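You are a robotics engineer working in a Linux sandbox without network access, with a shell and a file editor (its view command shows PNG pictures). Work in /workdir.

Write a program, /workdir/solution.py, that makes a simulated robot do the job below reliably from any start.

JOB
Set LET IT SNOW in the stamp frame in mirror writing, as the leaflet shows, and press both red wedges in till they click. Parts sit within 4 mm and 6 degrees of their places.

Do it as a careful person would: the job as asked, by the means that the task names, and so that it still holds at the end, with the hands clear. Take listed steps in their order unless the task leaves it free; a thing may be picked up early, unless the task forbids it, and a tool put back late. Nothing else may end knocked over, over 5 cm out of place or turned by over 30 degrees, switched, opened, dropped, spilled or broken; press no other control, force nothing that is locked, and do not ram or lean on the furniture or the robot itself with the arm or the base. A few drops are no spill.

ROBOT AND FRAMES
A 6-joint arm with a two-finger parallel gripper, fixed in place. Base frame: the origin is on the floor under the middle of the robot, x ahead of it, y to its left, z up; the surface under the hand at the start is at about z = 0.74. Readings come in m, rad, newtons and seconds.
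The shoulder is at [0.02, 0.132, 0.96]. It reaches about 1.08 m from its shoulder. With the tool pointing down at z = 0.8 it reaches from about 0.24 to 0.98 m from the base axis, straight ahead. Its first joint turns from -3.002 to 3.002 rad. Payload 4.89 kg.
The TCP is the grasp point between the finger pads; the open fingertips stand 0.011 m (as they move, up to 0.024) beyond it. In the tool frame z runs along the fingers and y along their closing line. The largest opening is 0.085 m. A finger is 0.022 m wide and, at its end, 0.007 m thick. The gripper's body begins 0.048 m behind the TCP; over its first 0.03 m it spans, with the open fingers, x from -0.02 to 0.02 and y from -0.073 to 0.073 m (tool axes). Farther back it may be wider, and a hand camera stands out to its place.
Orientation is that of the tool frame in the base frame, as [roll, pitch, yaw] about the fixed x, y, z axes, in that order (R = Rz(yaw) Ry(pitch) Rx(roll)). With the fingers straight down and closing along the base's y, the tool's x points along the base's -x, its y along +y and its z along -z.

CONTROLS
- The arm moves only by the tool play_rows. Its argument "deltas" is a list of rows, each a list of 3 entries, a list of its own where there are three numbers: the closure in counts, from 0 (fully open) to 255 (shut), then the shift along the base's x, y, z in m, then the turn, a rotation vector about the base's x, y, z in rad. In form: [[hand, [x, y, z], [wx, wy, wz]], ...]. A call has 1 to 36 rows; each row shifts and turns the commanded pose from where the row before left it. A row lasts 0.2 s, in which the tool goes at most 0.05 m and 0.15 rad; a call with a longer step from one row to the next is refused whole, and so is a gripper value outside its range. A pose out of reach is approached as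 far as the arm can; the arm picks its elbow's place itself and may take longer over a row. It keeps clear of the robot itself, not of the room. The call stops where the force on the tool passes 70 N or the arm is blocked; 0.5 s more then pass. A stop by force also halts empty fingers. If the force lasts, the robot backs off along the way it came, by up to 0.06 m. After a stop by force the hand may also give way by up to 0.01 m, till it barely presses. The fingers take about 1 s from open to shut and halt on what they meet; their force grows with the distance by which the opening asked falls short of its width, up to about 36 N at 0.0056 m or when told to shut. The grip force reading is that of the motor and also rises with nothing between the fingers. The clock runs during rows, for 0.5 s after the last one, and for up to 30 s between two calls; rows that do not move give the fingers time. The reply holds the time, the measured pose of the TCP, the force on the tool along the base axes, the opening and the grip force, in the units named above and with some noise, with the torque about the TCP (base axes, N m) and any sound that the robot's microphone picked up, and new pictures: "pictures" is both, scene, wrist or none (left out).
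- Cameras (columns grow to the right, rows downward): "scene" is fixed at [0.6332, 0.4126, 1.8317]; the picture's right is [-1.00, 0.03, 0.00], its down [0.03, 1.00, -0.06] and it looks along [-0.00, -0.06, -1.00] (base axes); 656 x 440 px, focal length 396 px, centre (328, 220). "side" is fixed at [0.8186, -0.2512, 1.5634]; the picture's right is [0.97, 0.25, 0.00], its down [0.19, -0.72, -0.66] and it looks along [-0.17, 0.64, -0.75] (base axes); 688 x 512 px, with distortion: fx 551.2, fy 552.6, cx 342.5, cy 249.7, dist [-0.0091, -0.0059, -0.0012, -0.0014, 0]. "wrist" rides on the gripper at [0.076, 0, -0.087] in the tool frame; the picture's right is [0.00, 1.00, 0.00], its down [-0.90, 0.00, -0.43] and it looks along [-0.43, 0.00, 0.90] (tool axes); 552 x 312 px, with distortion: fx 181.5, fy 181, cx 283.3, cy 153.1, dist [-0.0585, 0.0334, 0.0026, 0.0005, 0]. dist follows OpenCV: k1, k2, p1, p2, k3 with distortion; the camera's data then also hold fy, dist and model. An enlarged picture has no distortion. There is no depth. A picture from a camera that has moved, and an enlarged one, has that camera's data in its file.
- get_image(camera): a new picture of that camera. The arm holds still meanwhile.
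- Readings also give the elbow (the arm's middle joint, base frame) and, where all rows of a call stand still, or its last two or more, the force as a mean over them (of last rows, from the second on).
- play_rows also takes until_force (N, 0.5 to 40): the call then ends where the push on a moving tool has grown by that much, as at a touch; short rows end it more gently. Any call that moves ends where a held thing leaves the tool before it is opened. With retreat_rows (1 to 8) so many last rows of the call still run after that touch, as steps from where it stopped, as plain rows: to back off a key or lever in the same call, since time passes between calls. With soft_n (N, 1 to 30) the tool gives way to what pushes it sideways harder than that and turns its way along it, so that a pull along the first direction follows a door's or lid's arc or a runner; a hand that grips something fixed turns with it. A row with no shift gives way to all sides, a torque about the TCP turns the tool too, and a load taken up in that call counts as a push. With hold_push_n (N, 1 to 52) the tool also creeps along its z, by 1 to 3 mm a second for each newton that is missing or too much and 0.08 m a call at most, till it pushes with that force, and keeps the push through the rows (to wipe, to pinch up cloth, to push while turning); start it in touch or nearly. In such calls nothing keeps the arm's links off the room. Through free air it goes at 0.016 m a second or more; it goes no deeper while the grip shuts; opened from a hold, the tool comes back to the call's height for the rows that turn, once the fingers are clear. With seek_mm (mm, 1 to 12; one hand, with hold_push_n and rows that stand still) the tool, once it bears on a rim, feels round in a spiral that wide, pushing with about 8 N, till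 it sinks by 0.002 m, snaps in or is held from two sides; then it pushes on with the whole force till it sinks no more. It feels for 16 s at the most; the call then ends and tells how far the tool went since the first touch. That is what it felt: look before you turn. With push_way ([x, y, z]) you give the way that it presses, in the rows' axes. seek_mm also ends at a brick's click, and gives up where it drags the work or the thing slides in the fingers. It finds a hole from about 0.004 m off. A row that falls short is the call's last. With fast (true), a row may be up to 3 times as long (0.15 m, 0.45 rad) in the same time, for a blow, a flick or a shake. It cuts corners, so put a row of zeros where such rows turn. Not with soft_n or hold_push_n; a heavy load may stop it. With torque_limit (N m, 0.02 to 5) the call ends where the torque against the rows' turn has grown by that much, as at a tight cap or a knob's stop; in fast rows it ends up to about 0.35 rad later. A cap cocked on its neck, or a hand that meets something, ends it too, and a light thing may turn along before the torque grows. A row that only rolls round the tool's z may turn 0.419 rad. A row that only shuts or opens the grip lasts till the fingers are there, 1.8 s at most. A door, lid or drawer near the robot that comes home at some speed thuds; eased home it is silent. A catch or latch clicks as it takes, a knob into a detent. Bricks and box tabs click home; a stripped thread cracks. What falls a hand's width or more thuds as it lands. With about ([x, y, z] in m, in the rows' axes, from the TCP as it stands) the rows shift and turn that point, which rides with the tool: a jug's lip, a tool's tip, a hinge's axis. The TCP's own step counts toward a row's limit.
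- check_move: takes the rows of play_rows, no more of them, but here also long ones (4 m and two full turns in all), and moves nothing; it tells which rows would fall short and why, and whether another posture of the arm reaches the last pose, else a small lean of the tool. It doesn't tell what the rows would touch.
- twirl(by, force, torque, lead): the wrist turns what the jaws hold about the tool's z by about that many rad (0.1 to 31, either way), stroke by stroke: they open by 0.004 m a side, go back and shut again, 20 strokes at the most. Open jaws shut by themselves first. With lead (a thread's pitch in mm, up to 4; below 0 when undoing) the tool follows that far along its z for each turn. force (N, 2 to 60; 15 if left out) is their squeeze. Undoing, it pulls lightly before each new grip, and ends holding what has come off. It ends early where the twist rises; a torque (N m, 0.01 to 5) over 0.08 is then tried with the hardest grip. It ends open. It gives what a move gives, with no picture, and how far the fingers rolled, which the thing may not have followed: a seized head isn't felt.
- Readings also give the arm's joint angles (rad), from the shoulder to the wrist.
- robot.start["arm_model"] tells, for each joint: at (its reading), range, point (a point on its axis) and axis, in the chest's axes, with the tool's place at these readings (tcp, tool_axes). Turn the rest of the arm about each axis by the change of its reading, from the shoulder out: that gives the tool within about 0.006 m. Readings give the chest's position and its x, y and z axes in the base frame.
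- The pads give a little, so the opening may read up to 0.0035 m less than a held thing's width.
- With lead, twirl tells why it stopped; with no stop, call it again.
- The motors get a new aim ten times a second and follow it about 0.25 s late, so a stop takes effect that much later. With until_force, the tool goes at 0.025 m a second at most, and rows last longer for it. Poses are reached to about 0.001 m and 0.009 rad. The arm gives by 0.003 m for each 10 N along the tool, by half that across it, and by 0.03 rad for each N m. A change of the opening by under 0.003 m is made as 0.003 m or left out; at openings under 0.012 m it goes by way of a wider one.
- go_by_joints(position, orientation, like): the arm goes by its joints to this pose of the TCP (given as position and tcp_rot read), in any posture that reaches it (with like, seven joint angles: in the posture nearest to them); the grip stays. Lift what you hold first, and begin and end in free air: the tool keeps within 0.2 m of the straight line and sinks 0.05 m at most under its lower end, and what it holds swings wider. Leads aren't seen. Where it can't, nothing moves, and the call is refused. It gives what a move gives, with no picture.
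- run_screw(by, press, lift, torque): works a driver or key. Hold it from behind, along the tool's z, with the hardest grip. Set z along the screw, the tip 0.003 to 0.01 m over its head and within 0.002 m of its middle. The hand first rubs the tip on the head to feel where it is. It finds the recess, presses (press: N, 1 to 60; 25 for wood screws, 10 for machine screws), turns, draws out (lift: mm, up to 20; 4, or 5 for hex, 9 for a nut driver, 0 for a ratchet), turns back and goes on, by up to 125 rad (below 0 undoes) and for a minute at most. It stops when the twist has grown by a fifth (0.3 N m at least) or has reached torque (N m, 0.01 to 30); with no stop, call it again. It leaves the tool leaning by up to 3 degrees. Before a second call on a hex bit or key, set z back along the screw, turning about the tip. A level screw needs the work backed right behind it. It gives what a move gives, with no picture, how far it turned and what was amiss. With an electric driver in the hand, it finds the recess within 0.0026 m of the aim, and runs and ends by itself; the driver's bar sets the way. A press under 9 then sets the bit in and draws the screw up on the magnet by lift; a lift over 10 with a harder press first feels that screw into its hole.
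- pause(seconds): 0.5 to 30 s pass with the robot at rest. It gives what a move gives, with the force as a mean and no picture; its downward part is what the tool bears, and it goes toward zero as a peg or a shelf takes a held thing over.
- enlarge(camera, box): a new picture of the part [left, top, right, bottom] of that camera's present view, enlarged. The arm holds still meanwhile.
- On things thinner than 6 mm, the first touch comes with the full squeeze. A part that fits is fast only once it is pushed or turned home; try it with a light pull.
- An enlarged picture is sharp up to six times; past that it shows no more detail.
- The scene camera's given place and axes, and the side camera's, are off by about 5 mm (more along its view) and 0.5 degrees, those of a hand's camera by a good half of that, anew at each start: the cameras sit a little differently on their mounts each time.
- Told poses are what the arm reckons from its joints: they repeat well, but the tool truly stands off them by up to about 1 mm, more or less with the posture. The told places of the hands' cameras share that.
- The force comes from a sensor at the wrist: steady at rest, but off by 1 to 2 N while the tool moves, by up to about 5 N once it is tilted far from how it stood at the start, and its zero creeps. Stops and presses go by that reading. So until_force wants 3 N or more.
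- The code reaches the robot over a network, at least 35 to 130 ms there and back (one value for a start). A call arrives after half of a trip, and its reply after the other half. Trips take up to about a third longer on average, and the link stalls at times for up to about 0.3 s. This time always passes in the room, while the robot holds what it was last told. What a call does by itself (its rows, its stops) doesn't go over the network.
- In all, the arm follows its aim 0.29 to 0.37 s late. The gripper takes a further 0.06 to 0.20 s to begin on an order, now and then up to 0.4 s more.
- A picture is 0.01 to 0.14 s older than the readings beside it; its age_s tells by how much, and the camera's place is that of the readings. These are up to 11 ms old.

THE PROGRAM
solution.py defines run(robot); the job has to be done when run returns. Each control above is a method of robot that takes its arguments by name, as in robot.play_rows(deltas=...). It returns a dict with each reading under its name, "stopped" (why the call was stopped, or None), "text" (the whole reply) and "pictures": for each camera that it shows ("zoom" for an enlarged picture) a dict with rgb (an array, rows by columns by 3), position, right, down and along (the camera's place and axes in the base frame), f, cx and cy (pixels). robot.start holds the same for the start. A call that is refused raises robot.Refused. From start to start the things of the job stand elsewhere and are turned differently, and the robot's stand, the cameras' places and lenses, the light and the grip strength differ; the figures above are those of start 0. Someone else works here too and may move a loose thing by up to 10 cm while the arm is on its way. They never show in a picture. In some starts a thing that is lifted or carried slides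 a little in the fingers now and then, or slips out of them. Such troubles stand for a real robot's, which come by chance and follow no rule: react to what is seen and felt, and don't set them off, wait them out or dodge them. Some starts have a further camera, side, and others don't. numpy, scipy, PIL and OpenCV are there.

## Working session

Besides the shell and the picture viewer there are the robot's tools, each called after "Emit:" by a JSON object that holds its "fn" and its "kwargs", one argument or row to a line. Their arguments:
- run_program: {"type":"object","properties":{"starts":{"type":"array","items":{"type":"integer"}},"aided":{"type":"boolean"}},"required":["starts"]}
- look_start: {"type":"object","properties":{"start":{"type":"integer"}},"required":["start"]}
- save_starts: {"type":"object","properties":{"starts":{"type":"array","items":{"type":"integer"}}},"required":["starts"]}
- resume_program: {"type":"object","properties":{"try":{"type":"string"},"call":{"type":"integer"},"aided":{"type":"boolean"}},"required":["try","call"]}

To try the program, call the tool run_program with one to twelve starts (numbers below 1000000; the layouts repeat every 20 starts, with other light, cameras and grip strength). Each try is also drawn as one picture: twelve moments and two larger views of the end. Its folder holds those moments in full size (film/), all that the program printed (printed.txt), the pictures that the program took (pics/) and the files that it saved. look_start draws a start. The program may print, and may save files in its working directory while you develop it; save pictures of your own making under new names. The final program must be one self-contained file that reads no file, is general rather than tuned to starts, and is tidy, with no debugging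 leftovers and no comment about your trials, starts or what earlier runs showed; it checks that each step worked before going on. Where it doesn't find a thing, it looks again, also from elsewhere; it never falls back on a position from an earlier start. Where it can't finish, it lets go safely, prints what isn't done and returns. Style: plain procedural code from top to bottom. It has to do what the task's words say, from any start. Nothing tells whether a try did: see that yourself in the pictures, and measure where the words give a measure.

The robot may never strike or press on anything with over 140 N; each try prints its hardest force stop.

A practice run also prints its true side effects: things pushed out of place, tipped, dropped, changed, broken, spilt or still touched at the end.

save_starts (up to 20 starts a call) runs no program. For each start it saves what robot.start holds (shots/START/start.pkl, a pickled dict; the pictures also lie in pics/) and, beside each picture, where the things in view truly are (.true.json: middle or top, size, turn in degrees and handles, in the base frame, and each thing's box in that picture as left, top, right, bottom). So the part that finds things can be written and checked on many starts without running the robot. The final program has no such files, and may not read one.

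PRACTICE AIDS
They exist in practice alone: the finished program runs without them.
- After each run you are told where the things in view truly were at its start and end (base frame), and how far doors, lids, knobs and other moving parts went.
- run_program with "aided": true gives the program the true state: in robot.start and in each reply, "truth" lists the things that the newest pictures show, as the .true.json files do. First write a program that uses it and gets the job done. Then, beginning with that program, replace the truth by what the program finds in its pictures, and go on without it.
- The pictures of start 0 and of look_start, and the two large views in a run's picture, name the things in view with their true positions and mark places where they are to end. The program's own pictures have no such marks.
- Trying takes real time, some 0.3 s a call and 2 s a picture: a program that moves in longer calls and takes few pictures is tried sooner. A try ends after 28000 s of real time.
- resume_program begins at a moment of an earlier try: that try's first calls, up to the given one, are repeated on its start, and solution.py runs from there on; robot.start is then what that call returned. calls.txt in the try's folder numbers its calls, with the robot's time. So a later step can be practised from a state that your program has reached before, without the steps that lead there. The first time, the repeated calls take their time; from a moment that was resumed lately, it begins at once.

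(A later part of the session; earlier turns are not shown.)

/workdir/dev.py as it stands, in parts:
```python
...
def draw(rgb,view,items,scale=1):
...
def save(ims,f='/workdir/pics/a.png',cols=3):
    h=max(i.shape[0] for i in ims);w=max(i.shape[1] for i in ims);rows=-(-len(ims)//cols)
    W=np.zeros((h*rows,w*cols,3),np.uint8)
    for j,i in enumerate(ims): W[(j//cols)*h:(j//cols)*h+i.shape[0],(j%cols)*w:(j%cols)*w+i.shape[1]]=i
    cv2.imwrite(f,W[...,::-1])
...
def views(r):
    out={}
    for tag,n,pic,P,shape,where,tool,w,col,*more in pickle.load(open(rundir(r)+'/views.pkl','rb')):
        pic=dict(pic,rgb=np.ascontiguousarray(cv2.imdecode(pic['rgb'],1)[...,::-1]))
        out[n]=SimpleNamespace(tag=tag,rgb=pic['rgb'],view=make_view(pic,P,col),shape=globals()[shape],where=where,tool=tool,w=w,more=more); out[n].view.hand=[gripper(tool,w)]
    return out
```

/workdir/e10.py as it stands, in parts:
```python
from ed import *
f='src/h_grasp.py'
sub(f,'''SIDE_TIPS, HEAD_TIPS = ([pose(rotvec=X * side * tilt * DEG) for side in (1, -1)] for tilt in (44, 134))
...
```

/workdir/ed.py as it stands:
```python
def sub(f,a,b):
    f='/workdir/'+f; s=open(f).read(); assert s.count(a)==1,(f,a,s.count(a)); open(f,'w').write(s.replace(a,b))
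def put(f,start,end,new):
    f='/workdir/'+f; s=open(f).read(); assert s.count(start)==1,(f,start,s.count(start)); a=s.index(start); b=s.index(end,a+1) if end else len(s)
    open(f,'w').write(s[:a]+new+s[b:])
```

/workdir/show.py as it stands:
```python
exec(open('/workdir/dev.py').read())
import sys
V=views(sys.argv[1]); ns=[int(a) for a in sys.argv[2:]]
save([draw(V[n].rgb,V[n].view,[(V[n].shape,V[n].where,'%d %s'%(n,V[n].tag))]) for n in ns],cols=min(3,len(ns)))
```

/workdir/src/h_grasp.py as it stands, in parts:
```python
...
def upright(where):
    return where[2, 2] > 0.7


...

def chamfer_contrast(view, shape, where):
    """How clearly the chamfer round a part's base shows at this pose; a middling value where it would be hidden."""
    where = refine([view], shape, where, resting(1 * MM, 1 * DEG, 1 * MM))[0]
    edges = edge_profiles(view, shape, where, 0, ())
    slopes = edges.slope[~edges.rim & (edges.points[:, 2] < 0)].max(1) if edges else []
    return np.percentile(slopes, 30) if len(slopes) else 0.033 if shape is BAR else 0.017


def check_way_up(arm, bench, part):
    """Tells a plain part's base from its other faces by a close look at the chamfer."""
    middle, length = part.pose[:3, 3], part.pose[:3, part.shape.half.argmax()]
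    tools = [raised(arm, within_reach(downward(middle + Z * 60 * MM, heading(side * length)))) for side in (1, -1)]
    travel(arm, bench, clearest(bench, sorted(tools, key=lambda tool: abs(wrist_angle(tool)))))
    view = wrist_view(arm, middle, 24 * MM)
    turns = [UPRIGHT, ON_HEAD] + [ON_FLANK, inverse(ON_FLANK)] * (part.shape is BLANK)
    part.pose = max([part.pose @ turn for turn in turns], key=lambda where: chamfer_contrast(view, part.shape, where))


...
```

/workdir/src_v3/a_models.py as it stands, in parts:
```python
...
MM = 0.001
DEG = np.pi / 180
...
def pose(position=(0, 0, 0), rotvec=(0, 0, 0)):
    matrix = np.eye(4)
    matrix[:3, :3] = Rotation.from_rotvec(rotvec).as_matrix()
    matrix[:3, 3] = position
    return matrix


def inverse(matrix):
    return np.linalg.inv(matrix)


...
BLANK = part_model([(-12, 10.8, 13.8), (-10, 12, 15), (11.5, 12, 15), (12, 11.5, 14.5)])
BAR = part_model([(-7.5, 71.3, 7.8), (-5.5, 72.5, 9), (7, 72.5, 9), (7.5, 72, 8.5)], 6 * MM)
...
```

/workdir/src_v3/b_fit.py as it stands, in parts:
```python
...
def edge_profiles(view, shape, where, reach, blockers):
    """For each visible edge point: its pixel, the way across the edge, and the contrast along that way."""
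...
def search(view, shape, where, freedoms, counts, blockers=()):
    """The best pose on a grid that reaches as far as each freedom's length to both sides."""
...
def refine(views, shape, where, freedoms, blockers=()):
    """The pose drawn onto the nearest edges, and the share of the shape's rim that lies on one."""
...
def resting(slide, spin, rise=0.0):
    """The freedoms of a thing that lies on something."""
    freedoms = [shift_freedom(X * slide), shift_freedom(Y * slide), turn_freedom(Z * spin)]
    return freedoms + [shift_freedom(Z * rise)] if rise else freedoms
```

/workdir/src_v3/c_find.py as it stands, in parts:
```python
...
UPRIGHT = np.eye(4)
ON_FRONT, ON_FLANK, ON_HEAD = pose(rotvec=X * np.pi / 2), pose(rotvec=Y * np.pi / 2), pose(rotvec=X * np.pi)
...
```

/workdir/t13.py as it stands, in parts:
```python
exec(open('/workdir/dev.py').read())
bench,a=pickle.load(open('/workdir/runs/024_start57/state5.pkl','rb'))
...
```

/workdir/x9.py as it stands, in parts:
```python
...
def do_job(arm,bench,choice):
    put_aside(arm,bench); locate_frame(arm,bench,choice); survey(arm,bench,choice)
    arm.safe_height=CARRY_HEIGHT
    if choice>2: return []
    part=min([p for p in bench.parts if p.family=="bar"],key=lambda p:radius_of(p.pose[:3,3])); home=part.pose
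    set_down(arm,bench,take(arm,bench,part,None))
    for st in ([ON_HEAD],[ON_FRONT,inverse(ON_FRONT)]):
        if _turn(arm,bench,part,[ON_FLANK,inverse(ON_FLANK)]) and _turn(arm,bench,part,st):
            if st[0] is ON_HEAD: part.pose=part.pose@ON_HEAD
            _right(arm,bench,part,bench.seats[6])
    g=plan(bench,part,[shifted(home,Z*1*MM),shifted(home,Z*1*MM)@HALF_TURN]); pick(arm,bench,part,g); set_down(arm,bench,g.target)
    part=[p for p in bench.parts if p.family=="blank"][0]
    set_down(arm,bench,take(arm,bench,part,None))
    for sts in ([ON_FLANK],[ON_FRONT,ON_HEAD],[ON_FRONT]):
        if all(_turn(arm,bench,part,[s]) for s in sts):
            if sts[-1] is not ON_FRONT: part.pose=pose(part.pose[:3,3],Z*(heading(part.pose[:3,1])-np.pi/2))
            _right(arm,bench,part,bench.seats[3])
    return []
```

```bash
cd /workdir && for s in 3 11 16; do echo == $s; grep -E "SEEN|!!|ODD|NO PLAN|no turn|Error|RESULT|FAILED|load|STRAY" runs/043_start$s/trace.txt | cut -c1-130; done
```

```text
== 3
  79.7  load #28 0.91 d [-0.4  0.2 -1.9] [ 0.  -1.2  0. ] vs spacing bar d=[-0.2 -0.4  2. ] yaw -0.3
 102.7  load #29 0.91 d [-0.3  0.1  0.7] [0. 0. 0.] vs spacing bar d=[-0.4  1.   0.4] yaw 41.4
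 128.0  load #30 0.98 d [ 0.3  0.3 -0.2] [ 0.  -0.4 -0. ] vs spacing bar d=[-0.1 -0.3  0.2] yaw 0.1
 148.8 SEEN bar #32 tilt 180 thinks 180 0.033 0.141
 163.1  load #33 0.73 d [-1.1  0.2  1.1] [-0.  0. -0.] vs spacing bar d=[ 0.3 -0.   0.2] yaw 42.9
 192.9  load #34 0.95 d [ 1.7 -0.  -2.3] [ 0.  -2.3 -0. ] vs spacing bar d=[0.3 0.5 3. ] yaw 0.0
 212.7 SEEN bar #36 tilt 0 thinks 0 0.033 0.007
 223.3  load #37 0.90 d [ 0.2  0.1 -1.5] [-0.  0. -0.] vs spacing bar d=[0.5 0.1 1.3] yaw 0.0
 223.3 RESULT bar 0
 226.8  load #38 0.90 d [0.1 0.1 0.1] [ 0.  -0.1  0. ] vs spacing bar d=[0.  0.6 1.2] yaw 0.3
 249.6  load #39 0.91 d [-0.6  0.1  0.6] [-0.  -0.2  0. ] vs spacing bar d=[-0.2  0.9  0.5] yaw 26.2
 275.2  load #40 0.97 d [-0.1 -0.1 -0.3] [ 0.  -0.7 -0. ] vs spacing bar d=[ 0.1 -0.5  1. ] yaw 0.3
 312.0  STRAY1 2.7s bar bar 0.90 [477.0 290.5 747.8 | -92.8 -0.1 -60.1] vs spacing bar d=[-0.   0.5 -1.2] yaw -0.1
 316.6 SEEN bar #45 tilt 90 thinks 87 0.006 0.143
 331.6  load #46 0.81 d [-1.  -0.1 -0.7] [ 0.   0.2 -0. ] vs spacing bar d=[0.1 0.3 0. ] yaw 16.1
 363.0  load #47 0.79 d [ 1.3 -0.3 -1.8] [ 0. -2. -0.] vs spacing bar d=[ 0.6 -0.4  1.8] yaw 0.2
 383.7 SEEN bar #49 tilt 0 thinks 180 0.033 0.047
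 404.9  load #50 0.60 d [ 0.4  0.1 -1. ] [-0.   0.4 -0. ] vs spacing bar d=[ 1.  -1.   1.1] yaw 51.2
 434.7  load #51 0.97 d [ 1.   0.2 -1. ] [ 0.  -1.4 -0. ] vs spacing bar d=[0.  0.5 1.3] yaw 0.6
 455.6 SEEN bar #53 tilt 180 thinks 180 0.033 0.155
 472.5  load #54 0.66 d [ 0.2 -0.  -2.2] [-0.  -1.4 -0. ] vs spacing bar d=[ 1.  -1.8 -0.2] yaw -19.8
 483.1 FAILED
 483.1 !! pick AttributeError 'NoneType' object has no attribute 'tool' #54
AttributeError: 'NoneType' object has no attribute 'tool'
== 11
  72.4  STRAY1 2.5s bar bar 0.92 [656.6 109.7 751.9 | 1.1 0.0 -90.4] vs spacing bar d=[-0.4  0.7 -0.1] yaw -0.4
  89.1  load #31 0.90 d [-0.3  0.1 -0.8] [ 0.  -0.2  0. ] vs spacing bar d=[ 0.3 -0.2  0.1] yaw 0.1
 112.3  load #32 0.90 d [-1.  -0.   0.3] [ 0.   0.1 -0. ] vs spacing bar d=[-0.3  0.3 -0.4] yaw -32.9
 138.3  load #33 0.73 d [-0.1 -0.4  0. ] [-0.  -0.9  0. ] vs spacing bar d=[0.4 0.6 0.9] yaw 0.1
 171.9  STRAY2 2.6s bar bar 0.98 [435.4 -216.1 747.3 | 179.9 0.2 60.4] vs spacing bar d=[0.4 0.9 0.3] yaw 0.4
 176.5 SEEN bar #38 tilt 180 thinks 180 0.165 0.033
 191.4  load #39 0.59 d [ 1.2 -0.  -2.1] [-0.  -2.1 -0. ] vs spacing bar d=[ 1.5  2.  -0. ] yaw -55.1
 220.8  load #40 0.72 d [-0.6  0.   2.8] [0.  0.1 0. ] vs spacing bar d=[-1.1 -2.  -1.2] yaw -0.5
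 255.4  STRAY3 2.6s bar bar 0.93 [435.8 -216.0 746.9 | 0.2 -0.3 -120.0] vs spacing bar d=[-0.2  0.  -1.1] yaw -0.0
 260.0 SEEN bar #45 tilt 0 thinks 180 0.033 0.036
 275.6  load #46 0.55 d [ 1.   0.  -2.5] [ 0.   0.2 -0. ] vs spacing bar d=[ 0.1 -0.6  1.7] yaw 7.2
 306.2  load #47 0.94 d [ 0.2 -0.2 -0.9] [-0.  -0.7  0. ] vs spacing bar d=[-0.2  0.  -0.3] yaw -0.2
 327.2 SEEN bar #49 tilt 180 thinks 180 0.033 0.166
 348.2  load #50 0.89 d [-0.8 -0.   0.7] [-0.  -0.1 -0. ] vs spacing bar d=[ 0.2  0.5 -1.4] yaw 14.4
 358.3 FAILED
 373.1  load #51 BAD d [0. 0. 0.] [0. 0. 0.] vs spacing bar d=[ 0.2 -0.6 -0.8] yaw -5.1
 397.6  load #52 0.83 d [ 0.3 -0.3 -0.4] [ 0.  0. -0.] vs spacing bar d=[ 0.4  0.7 -0.5] yaw -0.1
 434.6  STRAY4 2.5s bar bar 0.96 [436.0 -216.7 748.4 | 90.2 -0.1 60.2] vs spacing bar d=[-0.   0.3 -0.6] yaw 0.2
 439.2 SEEN bar #57 tilt 90 thinks 90 0.154 0.004
 454.0  load #58 0.91 d [-0.7 -0.   0.3] [ 0.  0. -0.] vs spacing bar d=[ 0.4  0.7 -1. ] yaw 5.2
 483.4  load #59 0.82 d [ 2.  -0.8 -1.7] [-0.   0.6 -0. ] vs spacing bar d=[ 1.5  2.6 -0. ] yaw 0.3
 517.5  STRAY5 2.6s bar bar 0.93 [436.2 -219.8 747.1 | -0.3 0.1 59.7] vs spacing bar d=[ 0.2  0.2 -0.9] yaw -0.3
 522.0 SEEN bar #64 tilt 0 thinks 180 0.033 0.040
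 536.8  load #65 0.79 d [ 1.3  0.1 -1.7] [-0.  -0.8 -0. ] vs spacing bar d=[ 1.2  1.7 -0.2] yaw -25.4
 566.5  load #66 0.79 d [-0.8  0.1  1. ] [0. 0. 0.] vs spacing bar d=[-1.  -0.3 -0.7] yaw -0.7
 587.6 SEEN bar #68 tilt 179 thinks 180 0.033 0.162
 608.6  load #69 0.86 d [-1.   0.1  1.1] [ 0.  -0.1 -0. ] vs spacing bar d=[ 0.1  0.6 -1. ] yaw -25.0
 618.6 FAILED
 618.6 !! pick AttributeError 'NoneType' object has no attribute 'tool' #69
AttributeError: 'NoneType' object has no attribute 'tool'
== 16
  78.6  load #28 0.94 d [-0.2 -0.1 -0.9] [-0.   0.4 -0. ] vs spacing bar d=[-0.3  0.   1.4] yaw -0.0
 101.3  load #29 0.89 d [-0.7 -0.2  0.8] [-0.   0.4  0. ] vs spacing bar d=[-1.   0.2  0.3] yaw 17.0
 127.2  load #30 0.85 d [ 0.1  0.3 -0.1] [ 0.  -1.7 -0. ] vs spacing bar d=[ 0.3 -0.5  1.5] yaw -0.0
 147.6 SEEN bar #32 tilt 180 thinks 180 0.033 0.153
 161.7  load #33 0.82 d [-0.7 -0.1  1.2] [ 0.   0.1 -0. ] vs spacing bar d=[-0.6  0.7 -0.5] yaw 7.8
 191.6  load #34 0.92 d [ 1.   0.2 -1.3] [ 0.  -1.7 -0. ] vs spacing bar d=[0.1 0.  2.4] yaw 0.0
 212.1 SEEN bar #36 tilt 0 thinks 0 0.033 0.006
 222.6  load #37 0.84 d [-0.4 -0.  -0.7] [-0.  -0.1 -0. ] vs spacing bar d=[ 0.7 -0.   1.6] yaw 0.6
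 222.6 RESULT bar 0
 226.0  load #38 0.89 d [0.2 0.  0.5] [-0.   0.8 -0. ] vs spacing bar d=[-0.4  0.2  1.7] yaw -0.0
 249.2  load #39 0.76 d [-0.1  0.  -0.1] [-0.   0.4  0. ] vs spacing bar d=[-0.4 -0.4  1.1] yaw -62.8
 274.9  load #40 0.98 d [-0.3 -0.1  0.1] [-0.  0.  0.] vs spacing bar d=[-0.5  0.2  1.2] yaw -0.3
 311.9  STRAY1 2.7s bar bar 0.76 [537.2 407.7 749.9 | 90.2 -0.2 -60.3] vs spacing bar d=[ 0.2 -0.3  0.9] yaw -0.3
 316.4 SEEN bar #45 tilt 90 thinks 90 0.148 0.005
 330.7  load #46 0.86 d [-0.2  0.  -0.1] [-0.   0.4  0. ] vs spacing bar d=[-0.5 -0.1 -0.1] yaw -34.9
 362.1  load #47 0.90 d [ 0.9 -0.4 -1.1] [ 0.  -1.8 -0. ] vs spacing bar d=[-0.4  0.2  2.1] yaw -0.1
 382.0 SEEN bar #49 tilt 0 thinks 0 0.033 0.007
 392.7  load #50 0.91 d [ 0.  -0.1 -1.2] [-0.  -0.5  0. ] vs spacing bar d=[-0.2  0.3  2.1] yaw -0.0
 392.7 RESULT bar 0
 396.1  load #51 0.95 d [0.3 0.  0.8] [-0.  1.  0.] vs spacing bar d=[0.3 0.6 1.9] yaw -0.1
 417.2  load #52 0.92 d [ 0.2 -0.2 -0.4] [-0.   0.9 -0. ] vs spacing bar d=[0.4 0.5 2. ] yaw -0.5
 444.7  load #54 0.97 d [ 0.2 -0.   0.2] [-0.   0.1  0. ] vs blank spacer d=[0.5 0.4 0.7] yaw -0.1
 466.8  load #55 0.84 d [ 0.4 -0.1 -0.9] [ 0.   0.4 -0. ] vs blank spacer d=[-0.3  0.1  0.1] yaw 24.5
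 493.9  STRAY2 2.2s blank blank 0.84 [537.5 406.8 752.5 | -30.4 -89.8 150.4] vs blank spacer d=[ 0.5 -0.2  0.5] yaw 30.4
 500.1 SEEN blank #60 tilt 90 thinks 90 0.065 0.005 0.017 0.005
 517.5  load #61 0.90 d [-0.6 -0.1  0.5] [-0.  -1.1  0. ] vs blank spacer d=[-0.4  0.9  0.6] yaw -0.1
 533.8 SEEN blank #63 tilt 0 thinks 0 0.017 0.006 0.005 0.004
 543.8  load #64 0.97 d [-0.7 -0.   0.6] [0.  0.2 0. ] vs blank spacer d=[ 0.9 -0.3  0.2] yaw 0.3
 543.8 RESULT blank 0
 544.8  load #65 0.97 d [-0. -0.  0.] [ 0. -0. -0.] vs blank spacer d=[ 0.9 -0.3  0.2] yaw 0.8
 569.0  load #66 0.85 d [-0.1 -0.   0.7] [-0.  0. -0.] vs blank spacer d=[0.3 0.  0.5] yaw -0.1
 594.3  load #67 0.82 d [ 1.  -0.1 -0.5] [-0.   0.5 -0. ] vs blank spacer d=[ 0.3 -0.2  1.1] yaw -0.8
 622.0  STRAY3 2.4s blank blank 0.72 [538.1 408.3 752.5 | -179.8 0.4 -149.7] vs blank spacer d=[0.1 0.3 0.5] yaw 0.3
 625.9 SEEN blank #72 tilt 180 thinks 180 0.060 0.017 0.005 0.005
 639.3  load #73 0.81 d [ 0.2 -0.1 -0.8] [-0.   0.4  0. ] vs blank spacer d=[-0.1  0.1  1.4] yaw -0.8
 668.3  STRAY4 2.5s blank blank 0.74 [537.3 408.1 755.9 | -90.0 -0.2 30.9] vs blank spacer d=[0.3 0.1 0.9] yaw 0.9
 674.9 SEEN blank #78 tilt 90 thinks 90 0.032 0.006 0.005 0.008
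 690.1  load #79 0.87 d [ 0.2 -0.1  0. ] [ 0. -0. -0.] vs blank spacer d=[-0.5  0.5  0.5] yaw 0.3
 708.8 SEEN blank #81 tilt 0 thinks 0 0.017 0.006 0.004 0.004
 721.1  load #82 0.99 d [-0.3 -0.1  0.8] [-0.   0.1  0. ] vs blank spacer d=[ 0.9 -0.4  0.6] yaw 0.3
 721.1 RESULT blank 0
 722.1  load #83 0.99 d [ 0.1 -0.  -0.1] [-0. -0.  0.] vs blank spacer d=[0.6 0.2 0.7] yaw -0.2
 745.0  load #84 0.79 d [ 0.4 -0.1 -0.1] [ 0.   0.1 -0. ] vs blank spacer d=[-0.6  0.   0. ] yaw 0.1
 772.2  STRAY5 2.5s blank blank 0.84 [536.6 407.8 755.9 | -89.7 0.0 -149.7] vs blank spacer d=[-0.4 -0.2  0.9] yaw 0.3
 776.5 SEEN blank #89 tilt 90 thinks 90 0.069 0.003 0.005 0.006
 795.8  load #90 0.84 d [ 0.1 -0.2  0.4] [ 0. -0.  0.] vs blank spacer d=[-0. -0.  1.] yaw -0.8
 814.9 SEEN blank #92 tilt 0 thinks 0 0.017 0.006 0.004 0.004
 827.1  load #93 0.99 d [-0.2 -0.1  0.7] [ 0.   0.1 -0. ] vs blank spacer d=[0.5 0.3 0.4] yaw 0.3
 827.1 RESULT blank 0
 828.1  load #94 0.99 d [-0.1  0.   0.1] [-0.  0. -0.] vs blank spacer d=[0.6 0.4 0.3] yaw 0.3
```

```bash
cd /workdir && cat > t17.py <<'EOF'
exec(open('/workdir/dev.py').read())
ims=[]
for r,ns in (('043_start3',(32,36,49)),('043_start11',(45,49,64)),('041_start11',(37,44,30))):
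    V=views(r)
    for n in ns:
        v=V[n]; im=v.rgb; h,w=im.shape[:2]; im=draw(cv2.convertScaleAbs(im,alpha=2),v.view,[(v.shape,v.where,'')]); im=np.ascontiguousarray(im[:,w//2-h*6//10:w//2+h*6//10]); cv2.putText(im,r[4:]+' %d'%n,(5,15),0,.5,(255,255,0)); ims.append(im)
save(ims,cols=3)
EOF
python3 t17.py
```

```text
(no output)
```

View /workdir/pics/a.png

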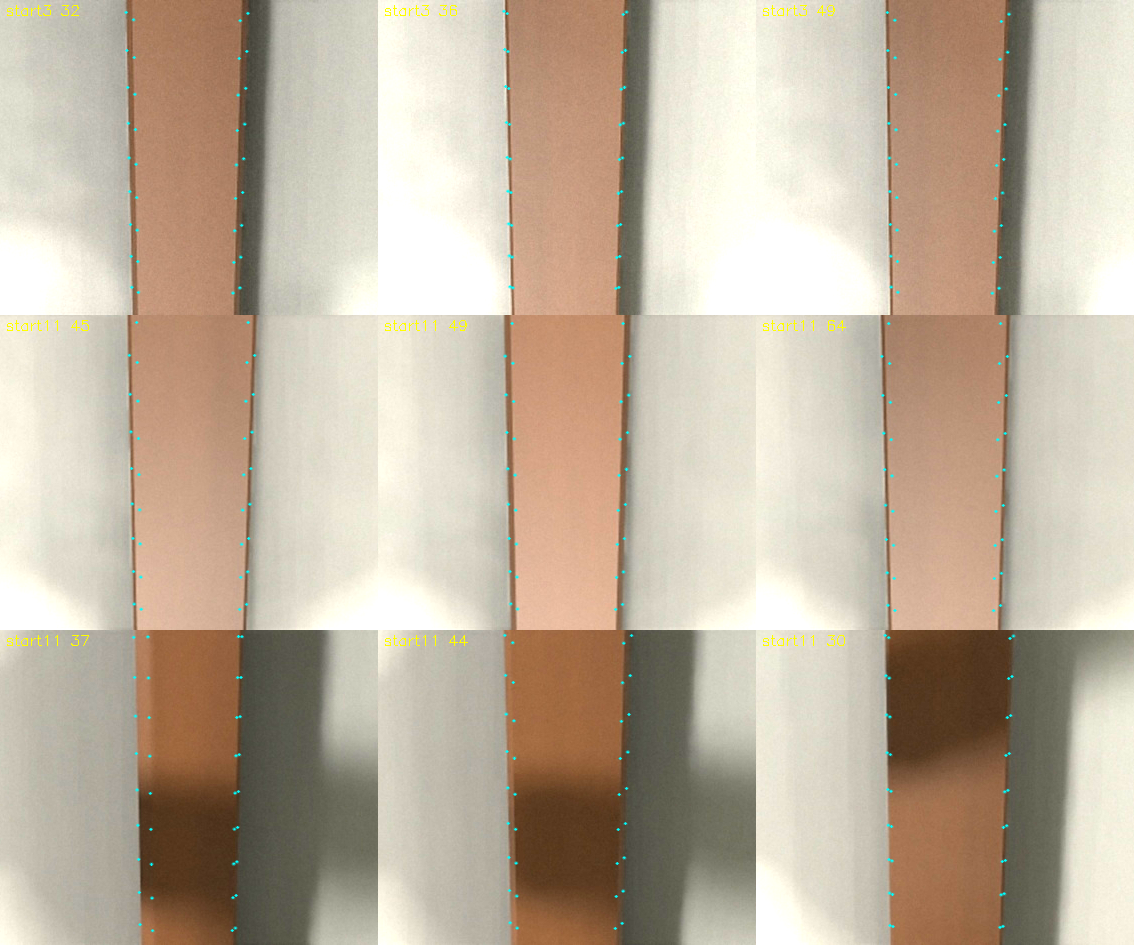

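```bash
cd /workdir && cat > t18.py <<'EOF'
exec(open('/workdir/dev.py').read())
import sys,re,os
def cc(view,shape,where,win,q):
    where = refine([view], shape, where, resting(1 * MM, 1 * DEG, 1 * MM))[0]
    edges = edge_profiles(view, shape, where, 0, ())
    s = edges.slope[~edges.rim][:,edges.half-win:edges.half+win+1].max(1)
    return np.percentile(s,q)
rows=[]
for r in sorted(os.listdir('runs')):
    if r[:3] not in ('038','040','041','042','043'): continue
    V=views(r); L={int(re.search(r'#(\d+)',l).group(1)):l for l in open('runs/%s/trace.txt'%r) if 'SEEN' in l}
    for n,v in V.items():
        if v.tag!='way': continue
        tilt=int(re.search(r'tilt (\d+)',L[n]).group(1))
        turns=[UPRIGHT, ON_HEAD] + [ON_FLANK, inverse(ON_FLANK)] * (v.shape is BLANK)
        tl=[np.arccos(np.clip((v.where@t)[2,2],-1,1))/DEG for t in turns]
        right=[i for i in range(len(turns)) if abs(tl[i]-tilt)<20]
        out=[]
        for win,q in ((1,30),(2,30),(1,50),(2,50),(1,15)):
            c=np.array([cc(v.view,v.shape,v.where@t,win,q) for t in turns])
            k=right[0] if len(right)==1 or not r.startswith('038') else right[c[right].argmax()]
            out.append(c[k]/np.delete(c,k).max())
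        rows.append((v.shape is BAR,min(round(tilt/90)*90,180),out,r,n))
for bar in (True,False):
    for t in (0,90,180):
        a=np.array([x[2] for x in rows if x[0]==bar and x[1]==t])
        print('bar' if bar else 'blank',t,len(a),'min',a.min(0),'p10',np.percentile(a,10,axis=0),'med',np.median(a,0))
EOF
python3 t18.py
```

```text
bar 0 31 min [5.974 4.486 4.267 3.98  5.866] p10 [6.471 5.666 5.111 4.831 6.385] med [ 9.694  7.627  7.606  6.527 10.932]
bar 90 14 min [1.603 1.576 0.704 0.597 2.499] p10 [2.487 2.017 1.17  1.06  2.902] med [5.07  4.077 1.728 1.912 5.989]
bar 180 49 min [0.421 0.339 0.5   0.402 0.423] p10 [0.544 0.555 0.716 0.687 0.561] med [0.784 0.792 0.904 0.802 0.694]
blank 0 7 min [1.817 1.773 1.7   1.173 2.658] p10 [4.48  3.918 2.043 1.306 2.945] med [7.566 5.559 3.727 2.215 7.756]
blank 90 8 min [1.179 0.887 0.507 0.507 3.086] p10 [1.705 1.179 0.743 0.568 3.255] med [3.852 3.122 1.451 1.06  5.371]
blank 180 3 min [2.364 1.392 1.398 0.795 1.926] p10 [2.568 1.463 1.692 0.935 2.254] med [3.383 1.746 2.868 1.493 3.566]
```

```bash
cd /workdir && python3 - <<'EOF'
from ed import *
f='src/h_grasp.py'
put(f,'def chamfer_contrast(','def check_way_up(','''def chamfer_contrast(view, shape, where):
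    """How clearly the inner lines of a part's chamfers show at this pose."""
    where = refine([view], shape, where, resting(1 * MM, 1 * DEG, 1 * MM))[0]
    edges = edge_profiles(view, shape, where, 0, ())
    if edges is None or edges.rim.all():
        return 0.0
    # The lines on a bar's top lie so near its rim that they borrow contrast from it.
    weight = 0.27 if shape is BAR and upright(where) else 1.0
    return weight * np.percentile(edges.slope[~edges.rim, edges.half - 1:edges.half + 2].max(1), 15)


''')
sub(f,"by a close look at the chamfer.","by its wider chamfer.")
EOF
sed -i 's/    g=plan(bench,part,\[shifted(home/    if on_end(part): return []\n    g=plan(bench,part,[shifted(home/' x9.py; python3 build.py src/z_run.py dbg.py x9.py
```

```text
(no output)
```

Emit:
{"fn": "run_program", "kwargs": {
  "starts": [23,31,8,14],
  "aided": true
}}

```text
start 23: the program ran to its end; ended at 836 s after 434 calls; force stops 0; side effects: none; picture: runs/044_start23/film.png
truly, at the start (base frame, m): stamp frame middle [0.623, 0.393, 0.749], turned 133.0 degrees; letter l stamp middle [0.393, 0.494, 0.759], turned 46.0 degrees; letter e stamp middle [0.842, 0.148, 0.759], turned -34.0 degrees; letter t stamp middle [0.309, 0.581, 0.759], turned 45.0 degrees; blank spacer middle [0.697, 0.14, 0.757], turned 138.0 degrees; letter i stamp middle [0.806, 0.113, 0.759], turned -131.0 degrees; letter t stamp middle [0.29, 0.487, 0.759], turned 125.0 degrees; snowflake stamp middle [0.43, 0.464, 0.759], turned -131.0 degrees; letter s stamp middle [0.788, 0.045, 0.759], turned 96.0 degrees; letter n stamp middle [0.351, 0.424, 0.759], turned -130.0 degrees; letter o stamp middle [0.7, 0.215, 0.759], turned 89.0 degrees; letter w stamp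 middle [0.368, 0.537, 0.759], turned -128.0 degrees; snowflake stamp middle [0.771, 0.218, 0.759], turned 128.0 degrees; spacing bar middle [0.432, 0.586, 0.752], turned -49.0 degrees; spacing bar middle [0.843, 0.233, 0.752], turned -37.0 degrees; locking wedge middle [0.475, 0.482, 0.753], turned 76.0 degrees
truly, at the end (base frame, m): stamp frame middle [0.623, 0.393, 0.749], turned 133.0 degrees; letter l stamp middle [0.393, 0.494, 0.759], turned 46.0 degrees; letter e stamp middle [0.842, 0.148, 0.759], turned -34.0 degrees; letter t stamp middle [0.309, 0.581, 0.759], turned 45.0 degrees; blank spacer middle [0.476, 0.29, 0.752], turned 30.0 degrees; letter i stamp middle [0.806, 0.113, 0.759], turned -131.0 degrees; letter t stamp middle [0.29, 0.487, 0.759], turned 125.0 degrees; snowflake stamp middle [0.43, 0.464, 0.759], turned -131.0 degrees; letter s stamp middle [0.788, 0.045, 0.759], turned 96.0 degrees; letter n stamp middle [0.351, 0.424, 0.759], turned -130.0 degrees; letter o stamp middle [0.7, 0.215, 0.759], turned 89.0 degrees; letter w stamp middle [0.368, 0.537, 0.759], turned -128.0 degrees; snowflake stamp middle [0.771, 0.218, 0.759], turned 128.0 degrees; spacing bar middle [0.432, 0.586, 0.752], turned -49.0 degrees; spacing bar middle [0.843, 0.233, 0.752], turned -37.0 degrees; locking wedge middle [0.475, 0.482, 0.753], turned 76.0 degrees
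Not done: the L is not in its place; the E is not in its place; the T is not in its place; the blank is not in its place; the I is not in its place; the T is not in its place; the bar is not in its place; the snowflake is not in its place; the S is not in its place; the N is not in its place; the O is not in its place; the W is not in its place; the snowflake is not in its place; the bar is not in its place; the wedge is not in its place; the wedge is not in its place; a wedge has not clicked; a wedge has not clicked.

start 31: the program ran to its end; ended at 871 s after 424 calls; force stops 0; side effects: none; picture: runs/044_start31/film.png
truly, at the start (base frame, m): stamp frame middle [0.597, -0.217, 0.749], turned -92.0 degrees; letter l stamp middle [0.528, 0.047, 0.759], turned 1.0 degrees; letter e stamp middle [0.618, -0.573, 0.759], turned -33.0 degrees; letter t stamp middle [0.672, -0.081, 0.754], turned 87.0 degrees; blank spacer middle [0.506, -0.478, 0.757], turned -11.0 degrees; letter i stamp middle [0.647, -0.451, 0.759], turned 100.0 degrees; letter t stamp middle [0.577, 0.061, 0.759], turned -153.0 degrees; snowflake stamp middle [0.646, -0.01, 0.759], turned 4.0 degrees; letter s stamp middle [0.594, -0.442, 0.759], turned 105.0 degrees; letter n stamp middle [0.517, 0.147, 0.759], turned 49.0 degrees; letter o stamp middle [0.676, -0.336, 0.754], turned -135.0 degrees; letter w stamp middle [0.535, 0.004, 0.759], turned -91.0 degrees; snowflake stamp middle [0.576, -0.394, 0.759], turned 56.0 degrees; spacing bar middle [0.693, 0.085, 0.752], turned -90.0 degrees; spacing bar middle [0.699, -0.503, 0.752], turned -90.0 degrees; locking wedge middle [0.7, -0.021, 0.753], turned -141.0 degrees
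truly, at the end (base frame, m): stamp frame middle [0.597, -0.217, 0.749], turned -92.0 degrees; letter l stamp middle [0.528, 0.047, 0.759], turned 1.0 degrees; letter e stamp middle [0.618, -0.573, 0.759], turned -33.0 degrees; letter t stamp middle [0.672, -0.081, 0.754], turned 87.0 degrees; blank spacer middle [0.435, -0.216, 0.752], turned 120.0 degrees; letter i stamp middle [0.647, -0.451, 0.759], turned 100.0 degrees; letter t stamp middle [0.577, 0.061, 0.759], turned -153.0 degrees; snowflake stamp middle [0.646, -0.01, 0.759], turned 4.0 degrees; letter s stamp middle [0.594, -0.442, 0.759], turned 105.0 degrees; letter n stamp middle [0.517, 0.147, 0.759], turned 49.0 degrees; letter o stamp middle [0.676, -0.336, 0.754], turned -135.0 degrees; letter w stamp middle [0.535, 0.004, 0.759], turned -91.0 degrees; snowflake stamp middle [0.576, -0.394, 0.759], turned 56.0 degrees; spacing bar middle [0.694, 0.083, 0.752], turned -90.0 degrees; spacing bar middle [0.699, -0.503, 0.752], turned -90.0 degrees; locking wedge middle [0.7, -0.021, 0.753], turned -141.0 degrees
Not done: the L is not in its place; the E is not in its place; the T is not in its place; the blank is not in its place; the I is not in its place; the T is not in its place; the bar is not in its place; the snowflake is not in its place; the S is not in its place; the N is not in its place; the O is not in its place; the W is not in its place; the snowflake is not in its place; the bar is not in its place; the wedge is not in its place; the wedge is not in its place; a wedge has not clicked; a wedge has not clicked.

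start 8: the program ran to its end; ended at 956 s after 449 calls; force stops 0; side effects: none; picture: runs/044_start8/film.png
truly, at the start (base frame, m): stamp frame middle [0.489, 0.409, 0.749], turned -25.0 degrees; letter l stamp middle [0.339, 0.613, 0.759], turned -41.0 degrees; letter e stamp middle [0.807, 0.207, 0.759], turned 49.0 degrees; letter t stamp middle [0.307, 0.704, 0.759], turned 95.0 degrees; blank spacer middle [0.72, 0.245, 0.757], turned 85.0 degrees; letter i stamp middle [0.805, 0.268, 0.759], turned -10.0 degrees; letter t stamp middle [0.248, 0.657, 0.759], turned -7.0 degrees; snowflake stamp middle [0.427, 0.601, 0.759], turned -43.0 degrees; letter s stamp middle [0.749, 0.174, 0.759], turned -42.0 degrees; letter n stamp middle [0.486, 0.652, 0.759], turned -6.0 degrees; letter o stamp middle [0.664, 0.311, 0.759], turned 78.0 degrees; letter w stamp middle [0.365, 0.655, 0.759], turned -158.0 degrees; snowflake stamp middle [0.653, 0.252, 0.759], turned -44.0 degrees; spacing bar middle [0.413, 0.715, 0.752], turned -47.0 degrees; spacing bar middle [0.807, 0.321, 0.752], turned -40.0 degrees; locking wedge middle [0.546, 0.61, 0.748], turned -133.0 degrees
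truly, at the end (base frame, m): stamp frame middle [0.489, 0.409, 0.749], turned -25.0 degrees; letter l stamp middle [0.339, 0.613, 0.759], turned -41.0 degrees; letter e stamp middle [0.807, 0.207, 0.759], turned 49.0 degrees; letter t stamp middle [0.307, 0.704, 0.759], turned 95.0 degrees; blank spacer middle [0.422, 0.262, 0.752], turned -150.0 degrees; letter i stamp middle [0.805, 0.268, 0.759], turned -10.0 degrees; letter t stamp middle [0.248, 0.657, 0.759], turned -7.0 degrees; snowflake stamp middle [0.427, 0.601, 0.759], turned -43.0 degrees; letter s stamp middle [0.749, 0.174, 0.759], turned -42.0 degrees; letter n stamp middle [0.486, 0.652, 0.759], turned -6.0 degrees; letter o stamp middle [0.664, 0.311, 0.759], turned 78.0 degrees; letter w stamp middle [0.365, 0.655, 0.759], turned -158.0 degrees; snowflake stamp middle [0.653, 0.252, 0.759], turned -44.0 degrees; spacing bar middle [0.413, 0.714, 0.752], turned -47.0 degrees; spacing bar middle [0.807, 0.321, 0.752], turned -40.0 degrees; locking wedge middle [0.546, 0.61, 0.748], turned -133.0 degrees
Not done: the L is not in its place; the E is not in its place; the T is not in its place; the blank is not in its place; the I is not in its place; the T is not in its place; the bar is not in its place; the snowflake is not in its place; the S is not in its place; the N is not in its place; the O is not in its place; the W is not in its place; the snowflake is not in its place; the bar is not in its place; the wedge is not in its place; the wedge is not in its place; a wedge has not clicked; a wedge has not clicked.

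start 14: the program ran to its end; ended at 902 s after 496 calls; force stops 0; side effects: none; picture: runs/044_start14/film.png
truly, at the start (base frame, m): stamp frame middle [0.464, 0.389, 0.749], turned 48.0 degrees; letter l stamp middle [0.291, 0.495, 0.759], turned -14.0 degrees; letter e stamp middle [0.685, 0.112, 0.759], turned -16.0 degrees; letter t stamp middle [0.264, 0.68, 0.759], turned -130.0 degrees; blank spacer middle [0.547, 0.291, 0.752], turned -157.0 degrees; letter i stamp middle [0.648, 0.393, 0.754], turned -133.0 degrees; letter t stamp middle [0.21, 0.551, 0.759], turned -93.0 degrees; snowflake stamp middle [0.375, 0.584, 0.759], turned -29.0 degrees; letter s stamp middle [0.665, 0.206, 0.759], turned 72.0 degrees; letter n stamp middle [0.331, 0.554, 0.759], turned 19.0 degrees; letter o stamp middle [0.638, 0.311, 0.759], turned 65.0 degrees; letter w stamp middle [0.323, 0.652, 0.759], turned -103.0 degrees; snowflake stamp middle [0.721, 0.368, 0.759], turned 45.0 degrees; spacing bar middle [0.334, 0.692, 0.752], turned -33.0 degrees; spacing bar middle [0.781, 0.194, 0.752], turned 44.0 degrees; locking wedge middle [0.256, 0.639, 0.753], turned -46.0 degrees
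truly, at the end (base frame, m): stamp frame middle [0.464, 0.389, 0.749], turned 48.0 degrees; letter l stamp middle [0.291, 0.495, 0.759], turned -14.0 degrees; letter e stamp middle [0.685, 0.112, 0.759], turned -16.0 degrees; letter t stamp middle [0.264, 0.68, 0.759], turned -130.0 degrees; blank spacer middle [0.547, 0.291, 0.752], turned -157.0 degrees; letter i stamp middle [0.648, 0.393, 0.754], turned -133.0 degrees; letter t stamp middle [0.21, 0.551, 0.759], turned -93.0 degrees; snowflake stamp middle [0.375, 0.584, 0.759], turned -29.0 degrees; letter s stamp middle [0.665, 0.206, 0.759], turned 72.0 degrees; letter n stamp middle [0.331, 0.554, 0.759], turned 19.0 degrees; letter o stamp middle [0.638, 0.311, 0.759], turned 65.0 degrees; letter w stamp middle [0.323, 0.652, 0.759], turned -103.0 degrees; snowflake stamp middle [0.721, 0.368, 0.759], turned 45.0 degrees; spacing bar middle [0.411, 0.218, 0.747], turned 120.0 degrees; spacing bar middle [0.781, 0.194, 0.752], turned 44.0 degrees; locking wedge middle [0.256, 0.639, 0.753], turned -46.0 degrees
Setback: the bar did not come to lie between the fingers.
Setback: the bar did not come to lie between the fingers.
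Setback: the bar did not come to lie between the fingers.
Not done: the L is not in its place; the E is not in its place; the T is not in its place; the blank is not in its place; the I is not in its place; the T is not in its place; the bar is not in its place; the snowflake is not in its place; the S is not in its place; the N is not in its place; the O is not in its place; the W is not in its place; the snowflake is not in its place; the bar is not in its place; the wedge is not in its place; the wedge is not in its place; a wedge has not clicked; a wedge has not clicked.
```

```bash
cd /workdir && for s in 23 31 8 14; do echo == $s; grep -E "SEEN|!!|ODD|NO PLAN|no turn|Error|RESULT|FAILED|BAD" runs/044_start$s/trace.txt | cut -c1-100; done
```

```text
== 23
 146.5 SEEN bar #42 tilt 180 thinks 180 0.026 0.102
 210.6 SEEN bar #46 tilt 0 thinks 0 0.028 0.006
 221.3 RESULT bar 0
 314.0 SEEN bar #55 tilt 90 thinks 88 0.005 0.103
 379.8 SEEN bar #59 tilt 0 thinks 0 0.028 0.006
 390.4 RESULT bar 0
 500.4 SEEN blank #70 tilt 90 thinks 90 0.026 0.005 0.008 0.003
 531.5 SEEN blank #73 tilt 0 thinks 0 0.018 0.005 0.007 0.007
 541.3 RESULT blank 0
 612.4 SEEN blank #79 tilt 180 thinks 180 0.008 0.038 0.005 0.006
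 659.8 SEEN blank #85 tilt 90 thinks 90 0.019 0.007 0.009 0.006
 693.0 SEEN blank #88 tilt 0 thinks 0 0.045 0.004 0.006 0.005
 705.4 RESULT blank 0
 760.9 SEEN blank #96 tilt 90 thinks 89 0.006 0.033 0.005 0.006
 811.8 SEEN blank #102 tilt 0 thinks 0 0.044 0.005 0.006 0.006
 824.2 RESULT blank 0
== 31
 149.4 SEEN bar #32 tilt 180 thinks 180 0.031 0.115
 232.7 SEEN bar #39 tilt 0 thinks 1 0.028 0.008
 243.8 RESULT bar 0
 338.7 SEEN bar #48 tilt 90 thinks 91 0.110 0.008
 454.6 SEEN bar #56 tilt 0 thinks 1 0.029 0.007
 465.4 RESULT bar 0
 576.6 SEEN blank #67 tilt 90 thinks 0 0.019 0.010 0.007 0.041
 587.2 RESULT blank 90
 673.1 SEEN blank #76 tilt 90 thinks 90 0.027 0.008 0.005 0.007
 723.2 SEEN blank #82 tilt 0 thinks 0 0.033 0.007 0.012 0.012
 733.9 RESULT blank 0
 794.2 SEEN blank #90 tilt 90 thinks 90 0.029 0.006 0.006 0.008
 843.5 SEEN blank #96 tilt 0 thinks 1 0.004 0.020 0.009 0.007
 856.1 RESULT blank 0
== 8
 161.3 SEEN bar #32 tilt 179 thinks 180 0.025 0.123
 247.7 SEEN bar #39 tilt 0 thinks 1 0.040 0.005
 259.4 RESULT bar 0
 356.9 SEEN bar #48 tilt 90 thinks 87 0.007 0.131
 475.3 SEEN bar #56 tilt 0 thinks 1 0.039 0.005
 486.7 RESULT bar 0
 604.2 SEEN blank #67 tilt 90 thinks 90 0.009 0.004 0.037 0.006
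 639.5 SEEN blank #70 tilt 0 thinks 0 0.027 0.004 0.006 0.006
 650.4 RESULT blank 0
 732.7 SEEN blank #79 tilt 180 thinks 180 0.027 0.012 0.005 0.005
 787.2 SEEN blank #85 tilt 90 thinks 90 0.022 0.004 0.003 0.006
 819.9 SEEN blank #88 tilt 0 thinks 0 0.034 0.004 0.007 0.005
 830.6 RESULT blank 0
 893.1 SEEN blank #96 tilt 90 thinks 90 0.025 0.004 0.004 0.006
 930.1 SEEN blank #99 tilt 0 thinks 0 0.048 0.003 0.005 0.005
 943.3 RESULT blank 0
== 14
 153.0 SEEN bar #32 tilt 180 thinks 0 0.026 0.010
 163.8 RESULT bar 180
 262.3 SEEN bar #41 tilt 90 thinks 89 0.077 0.005
 333.5 !! pick Setback the bar did not come to lie between the fingers #43
 469.6 SEEN bar #87 tilt 0 thinks 0 0.033 0.005
 480.4 RESULT bar 0
 578.3 SEEN bar #96 tilt 90 thinks 91 0.033 0.006
 618.1 !! pick Setback the bar did not come to lie between the fingers #97
 736.4 SEEN bar #132 tilt 180 thinks 180 0.040 0.117
 819.3 SEEN bar #139 tilt 0 thinks 1 0.027 0.004
 830.3 RESULT bar 0
 856.4  load #142 BAD d [0. 0. 0.] [0. 0. 0.] vs spacing bar d=[ 4.5 -8.5 -0.2] yaw 83.0
 880.2 !! pick Setback the bar did not come to lie between the fingers #142
```

```bash
cd /workdir && awk '$1>262 && $1<345 || $1>578 && $1<620 || $1>845' runs/044_start14/trace.txt | cut -c1-190; python3 show.py 044_start14 42 43 97 142 32 41
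```

```text
 262.3 SEEN bar #41 tilt 90 thinks 89 0.077 0.005
 262.3  plan 0.6s grip [-0.9 0.0 25.9 | 90.0 -35.0 -0.0] cost 5.4 w 15 room 4.8 wrist 1.1 STAGE
 270.1   feel False short [-1.4 -0.2 -0.1] F [-0.7 -2.1  0.9] tips [-142.5   72.2    5.5]
 271.9  picked w 14.8 [0.9, -1.9, 0.3]
 276.8  load #42 0.94 d [-1.3 -0.3  3.8] [-0.  -0.1 -0. ] vs spacing bar d=[ 2.5 -2.3 -1.6] yaw 19.4
 279.6   feel False short [ 0.2  0.6 -0.6] F [ 0.8  1.9 -0.6] held [-145.3 70.3 75.0 | -31.4 89.8 160.6]
 282.5   feel True short [ 0.1  0.6 -6.6] F [1.3 1.8 0.1] held [-145.1 70.3 65.0 | -43.6 89.8 148.5]
 287.6  plan 2.3s grip [0.0 -0.0 86.1 | -180.0 -90.0 0.0] cost 0.7 w 18 room 104.5 wrist -0.5 STAGE
 296.1  plan 2.2s grip [0.0 -0.0 86.1 | -180.0 -90.0 0.0] cost 0.7 w 18 room 104.5 wrist -0.5 STAGE
 304.0   feel False short [-0.3 -0.7  0.5] F [-0.1  0.   0.8] tips [-144.9   71.6  127.9]
 305.8  picked w 18.0 [-0.3, -0.1, 1.0]
 309.9  load #43 0.64 d [-4.3  0.4 -5. ] [-0.  -5.7 -0. ] vs spacing bar d=[ 4.1 -1.4  5. ] yaw -84.0
 313.2   feel False short [ 0.1 -0.2 -0.5] F [-0.5 -0.3  0.5] held [-145.0 71.0 75.0 | -151.3 89.8 -19.5]
 314.8   feel True short [  0.2  -0.4 -12.5] F [-0.8 -0.3  1.2] held [-145.1 71.3 71.0 | -151.3 89.8 -19.5]
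 318.3  plan 0.1s grip [50.4 0.0 59.9 | 180.0 -35.0 -0.0] cost 7.6 w 18 room 87.5 wrist 0.6 STAGE
 323.2  plan 0.1s grip [50.4 0.0 59.9 | 180.0 -35.0 -0.0] cost 7.6 w 18 room 87.5 wrist 0.6 STAGE
 330.0   feel False short [ 0.2 -0.3  0.1] F [1.4 1.1 0.2] tips [-145.6   71.5  128.1]
 333.5 !! pick Setback the bar did not come to lie between the fingers #43
 341.9 sight [464.0 388.7 746.0 | 0.0 0.0 48.0] [138.  138.9 126.7] vs stamp frame d=[-0.  -0.3 -3. ] yaw 0.0
 341.9  frame #54 0.85 d [-0.1 0.0 0.0 | 0.0 0.0 0.0]
 578.3 SEEN bar #96 tilt 90 thinks 91 0.033 0.006
 578.3  plan 0.7s grip [-0.9 0.0 25.9 | 90.0 35.0 180.0] cost 5.4 w 15 room 4.3 wrist 1.1 STAGE
 586.0   feel False short [-0.3 -0.   0.1] F [-0.4 -2.4  0.9] tips [-143.8   70.1    4.9]
 587.7  picked w 15.1 [1.3, -1.8, 0.9]
 592.9  load #97 0.66 d [-5.6 -0.8 -4.1] [ 0.  -8.4  0. ] vs spacing bar d=[-10.7   5.5   6.5] yaw 0.8
 595.9   feel False short [ 0.8 -0.4 -0.2] F [ 1.6  2.1 -0.1] held [-146.1 71.0 74.7 | 95.1 -89.8 96.9]
 597.2   feel True short [  0.7  -0.5 -16.2] F [1.6 2.  0.2] held [-146.0 71.1 74.7 | 70.9 -89.8 121.0]
 601.9  plan 0.1s grip [-50.4 0.0 59.9 | 180.0 35.0 0.0] cost 7.6 w 18 room 92.2 wrist -0.4 STAGE
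 608.6  plan 0.1s grip [-50.4 0.0 59.9 | 180.0 35.0 0.0] cost 7.6 w 18 room 92.2 wrist -0.4 STAGE
 614.6   feel False short [-0.8 -0.3  0.1] F [-0.5  0.3 -1.6] tips [-144.1   71.   128.1]
 618.1 !! pick Setback the bar did not come to lie between the fingers #97
 849.2   feel False short [0.7 0.3 0.7] F [0.7 1.4 0.4] tips [-155.   -49.     3.5]
 851.0  picked w 18.0 [-0.7, 1.5, 0.4]
 856.4  load #142 BAD d [0. 0. 0.] [0. 0. 0.] vs spacing bar d=[ 4.5 -8.5 -0.2] yaw 83.0
 858.5   feel False short [-1.2 -0.2  0.3] F [-0.6 -2.9  1.2] held [-152.8 -48.6 91.2 | 135.2 -89.8 -63.3]
 863.7   feel True short [ -1.1  -0.2 -24.7] F [-1.  -2.6  2.3] held [-152.9 -48.6 66.2 | 156.2 -89.9 -84.4]
 876.7   feel False short [ 0.7 -0.6 -0.6] F [-0.9 -1.2 -1.2] tips [-154.3  -48.4  128.7]
 880.2 !! pick Setback the bar did not come to lie between the fingers #142
 889.7 sight [464.2 389.1 746.0 | 0.0 0.0 48.1] [132.3 133.2 121.4] vs stamp frame d=[ 0.2  0.1 -3. ] yaw 0.1
 889.7  frame #153 0.85 d [-0.1 -0.0 0.0 | 0.0 0.0 0.0]
 892.9 survey L:0.99 sno:0.99 sno:0.98 W:0.97 T:0.97 T:0.97 O:0.97 N:0.97 I:0.95 S:0.95 E:0.94 bla:0.89 bar:0.99 bar:0.95 wed:0.97 wed:0.94 trays 2 leaflet 1 stage [314.5 328.2 740. ]
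```

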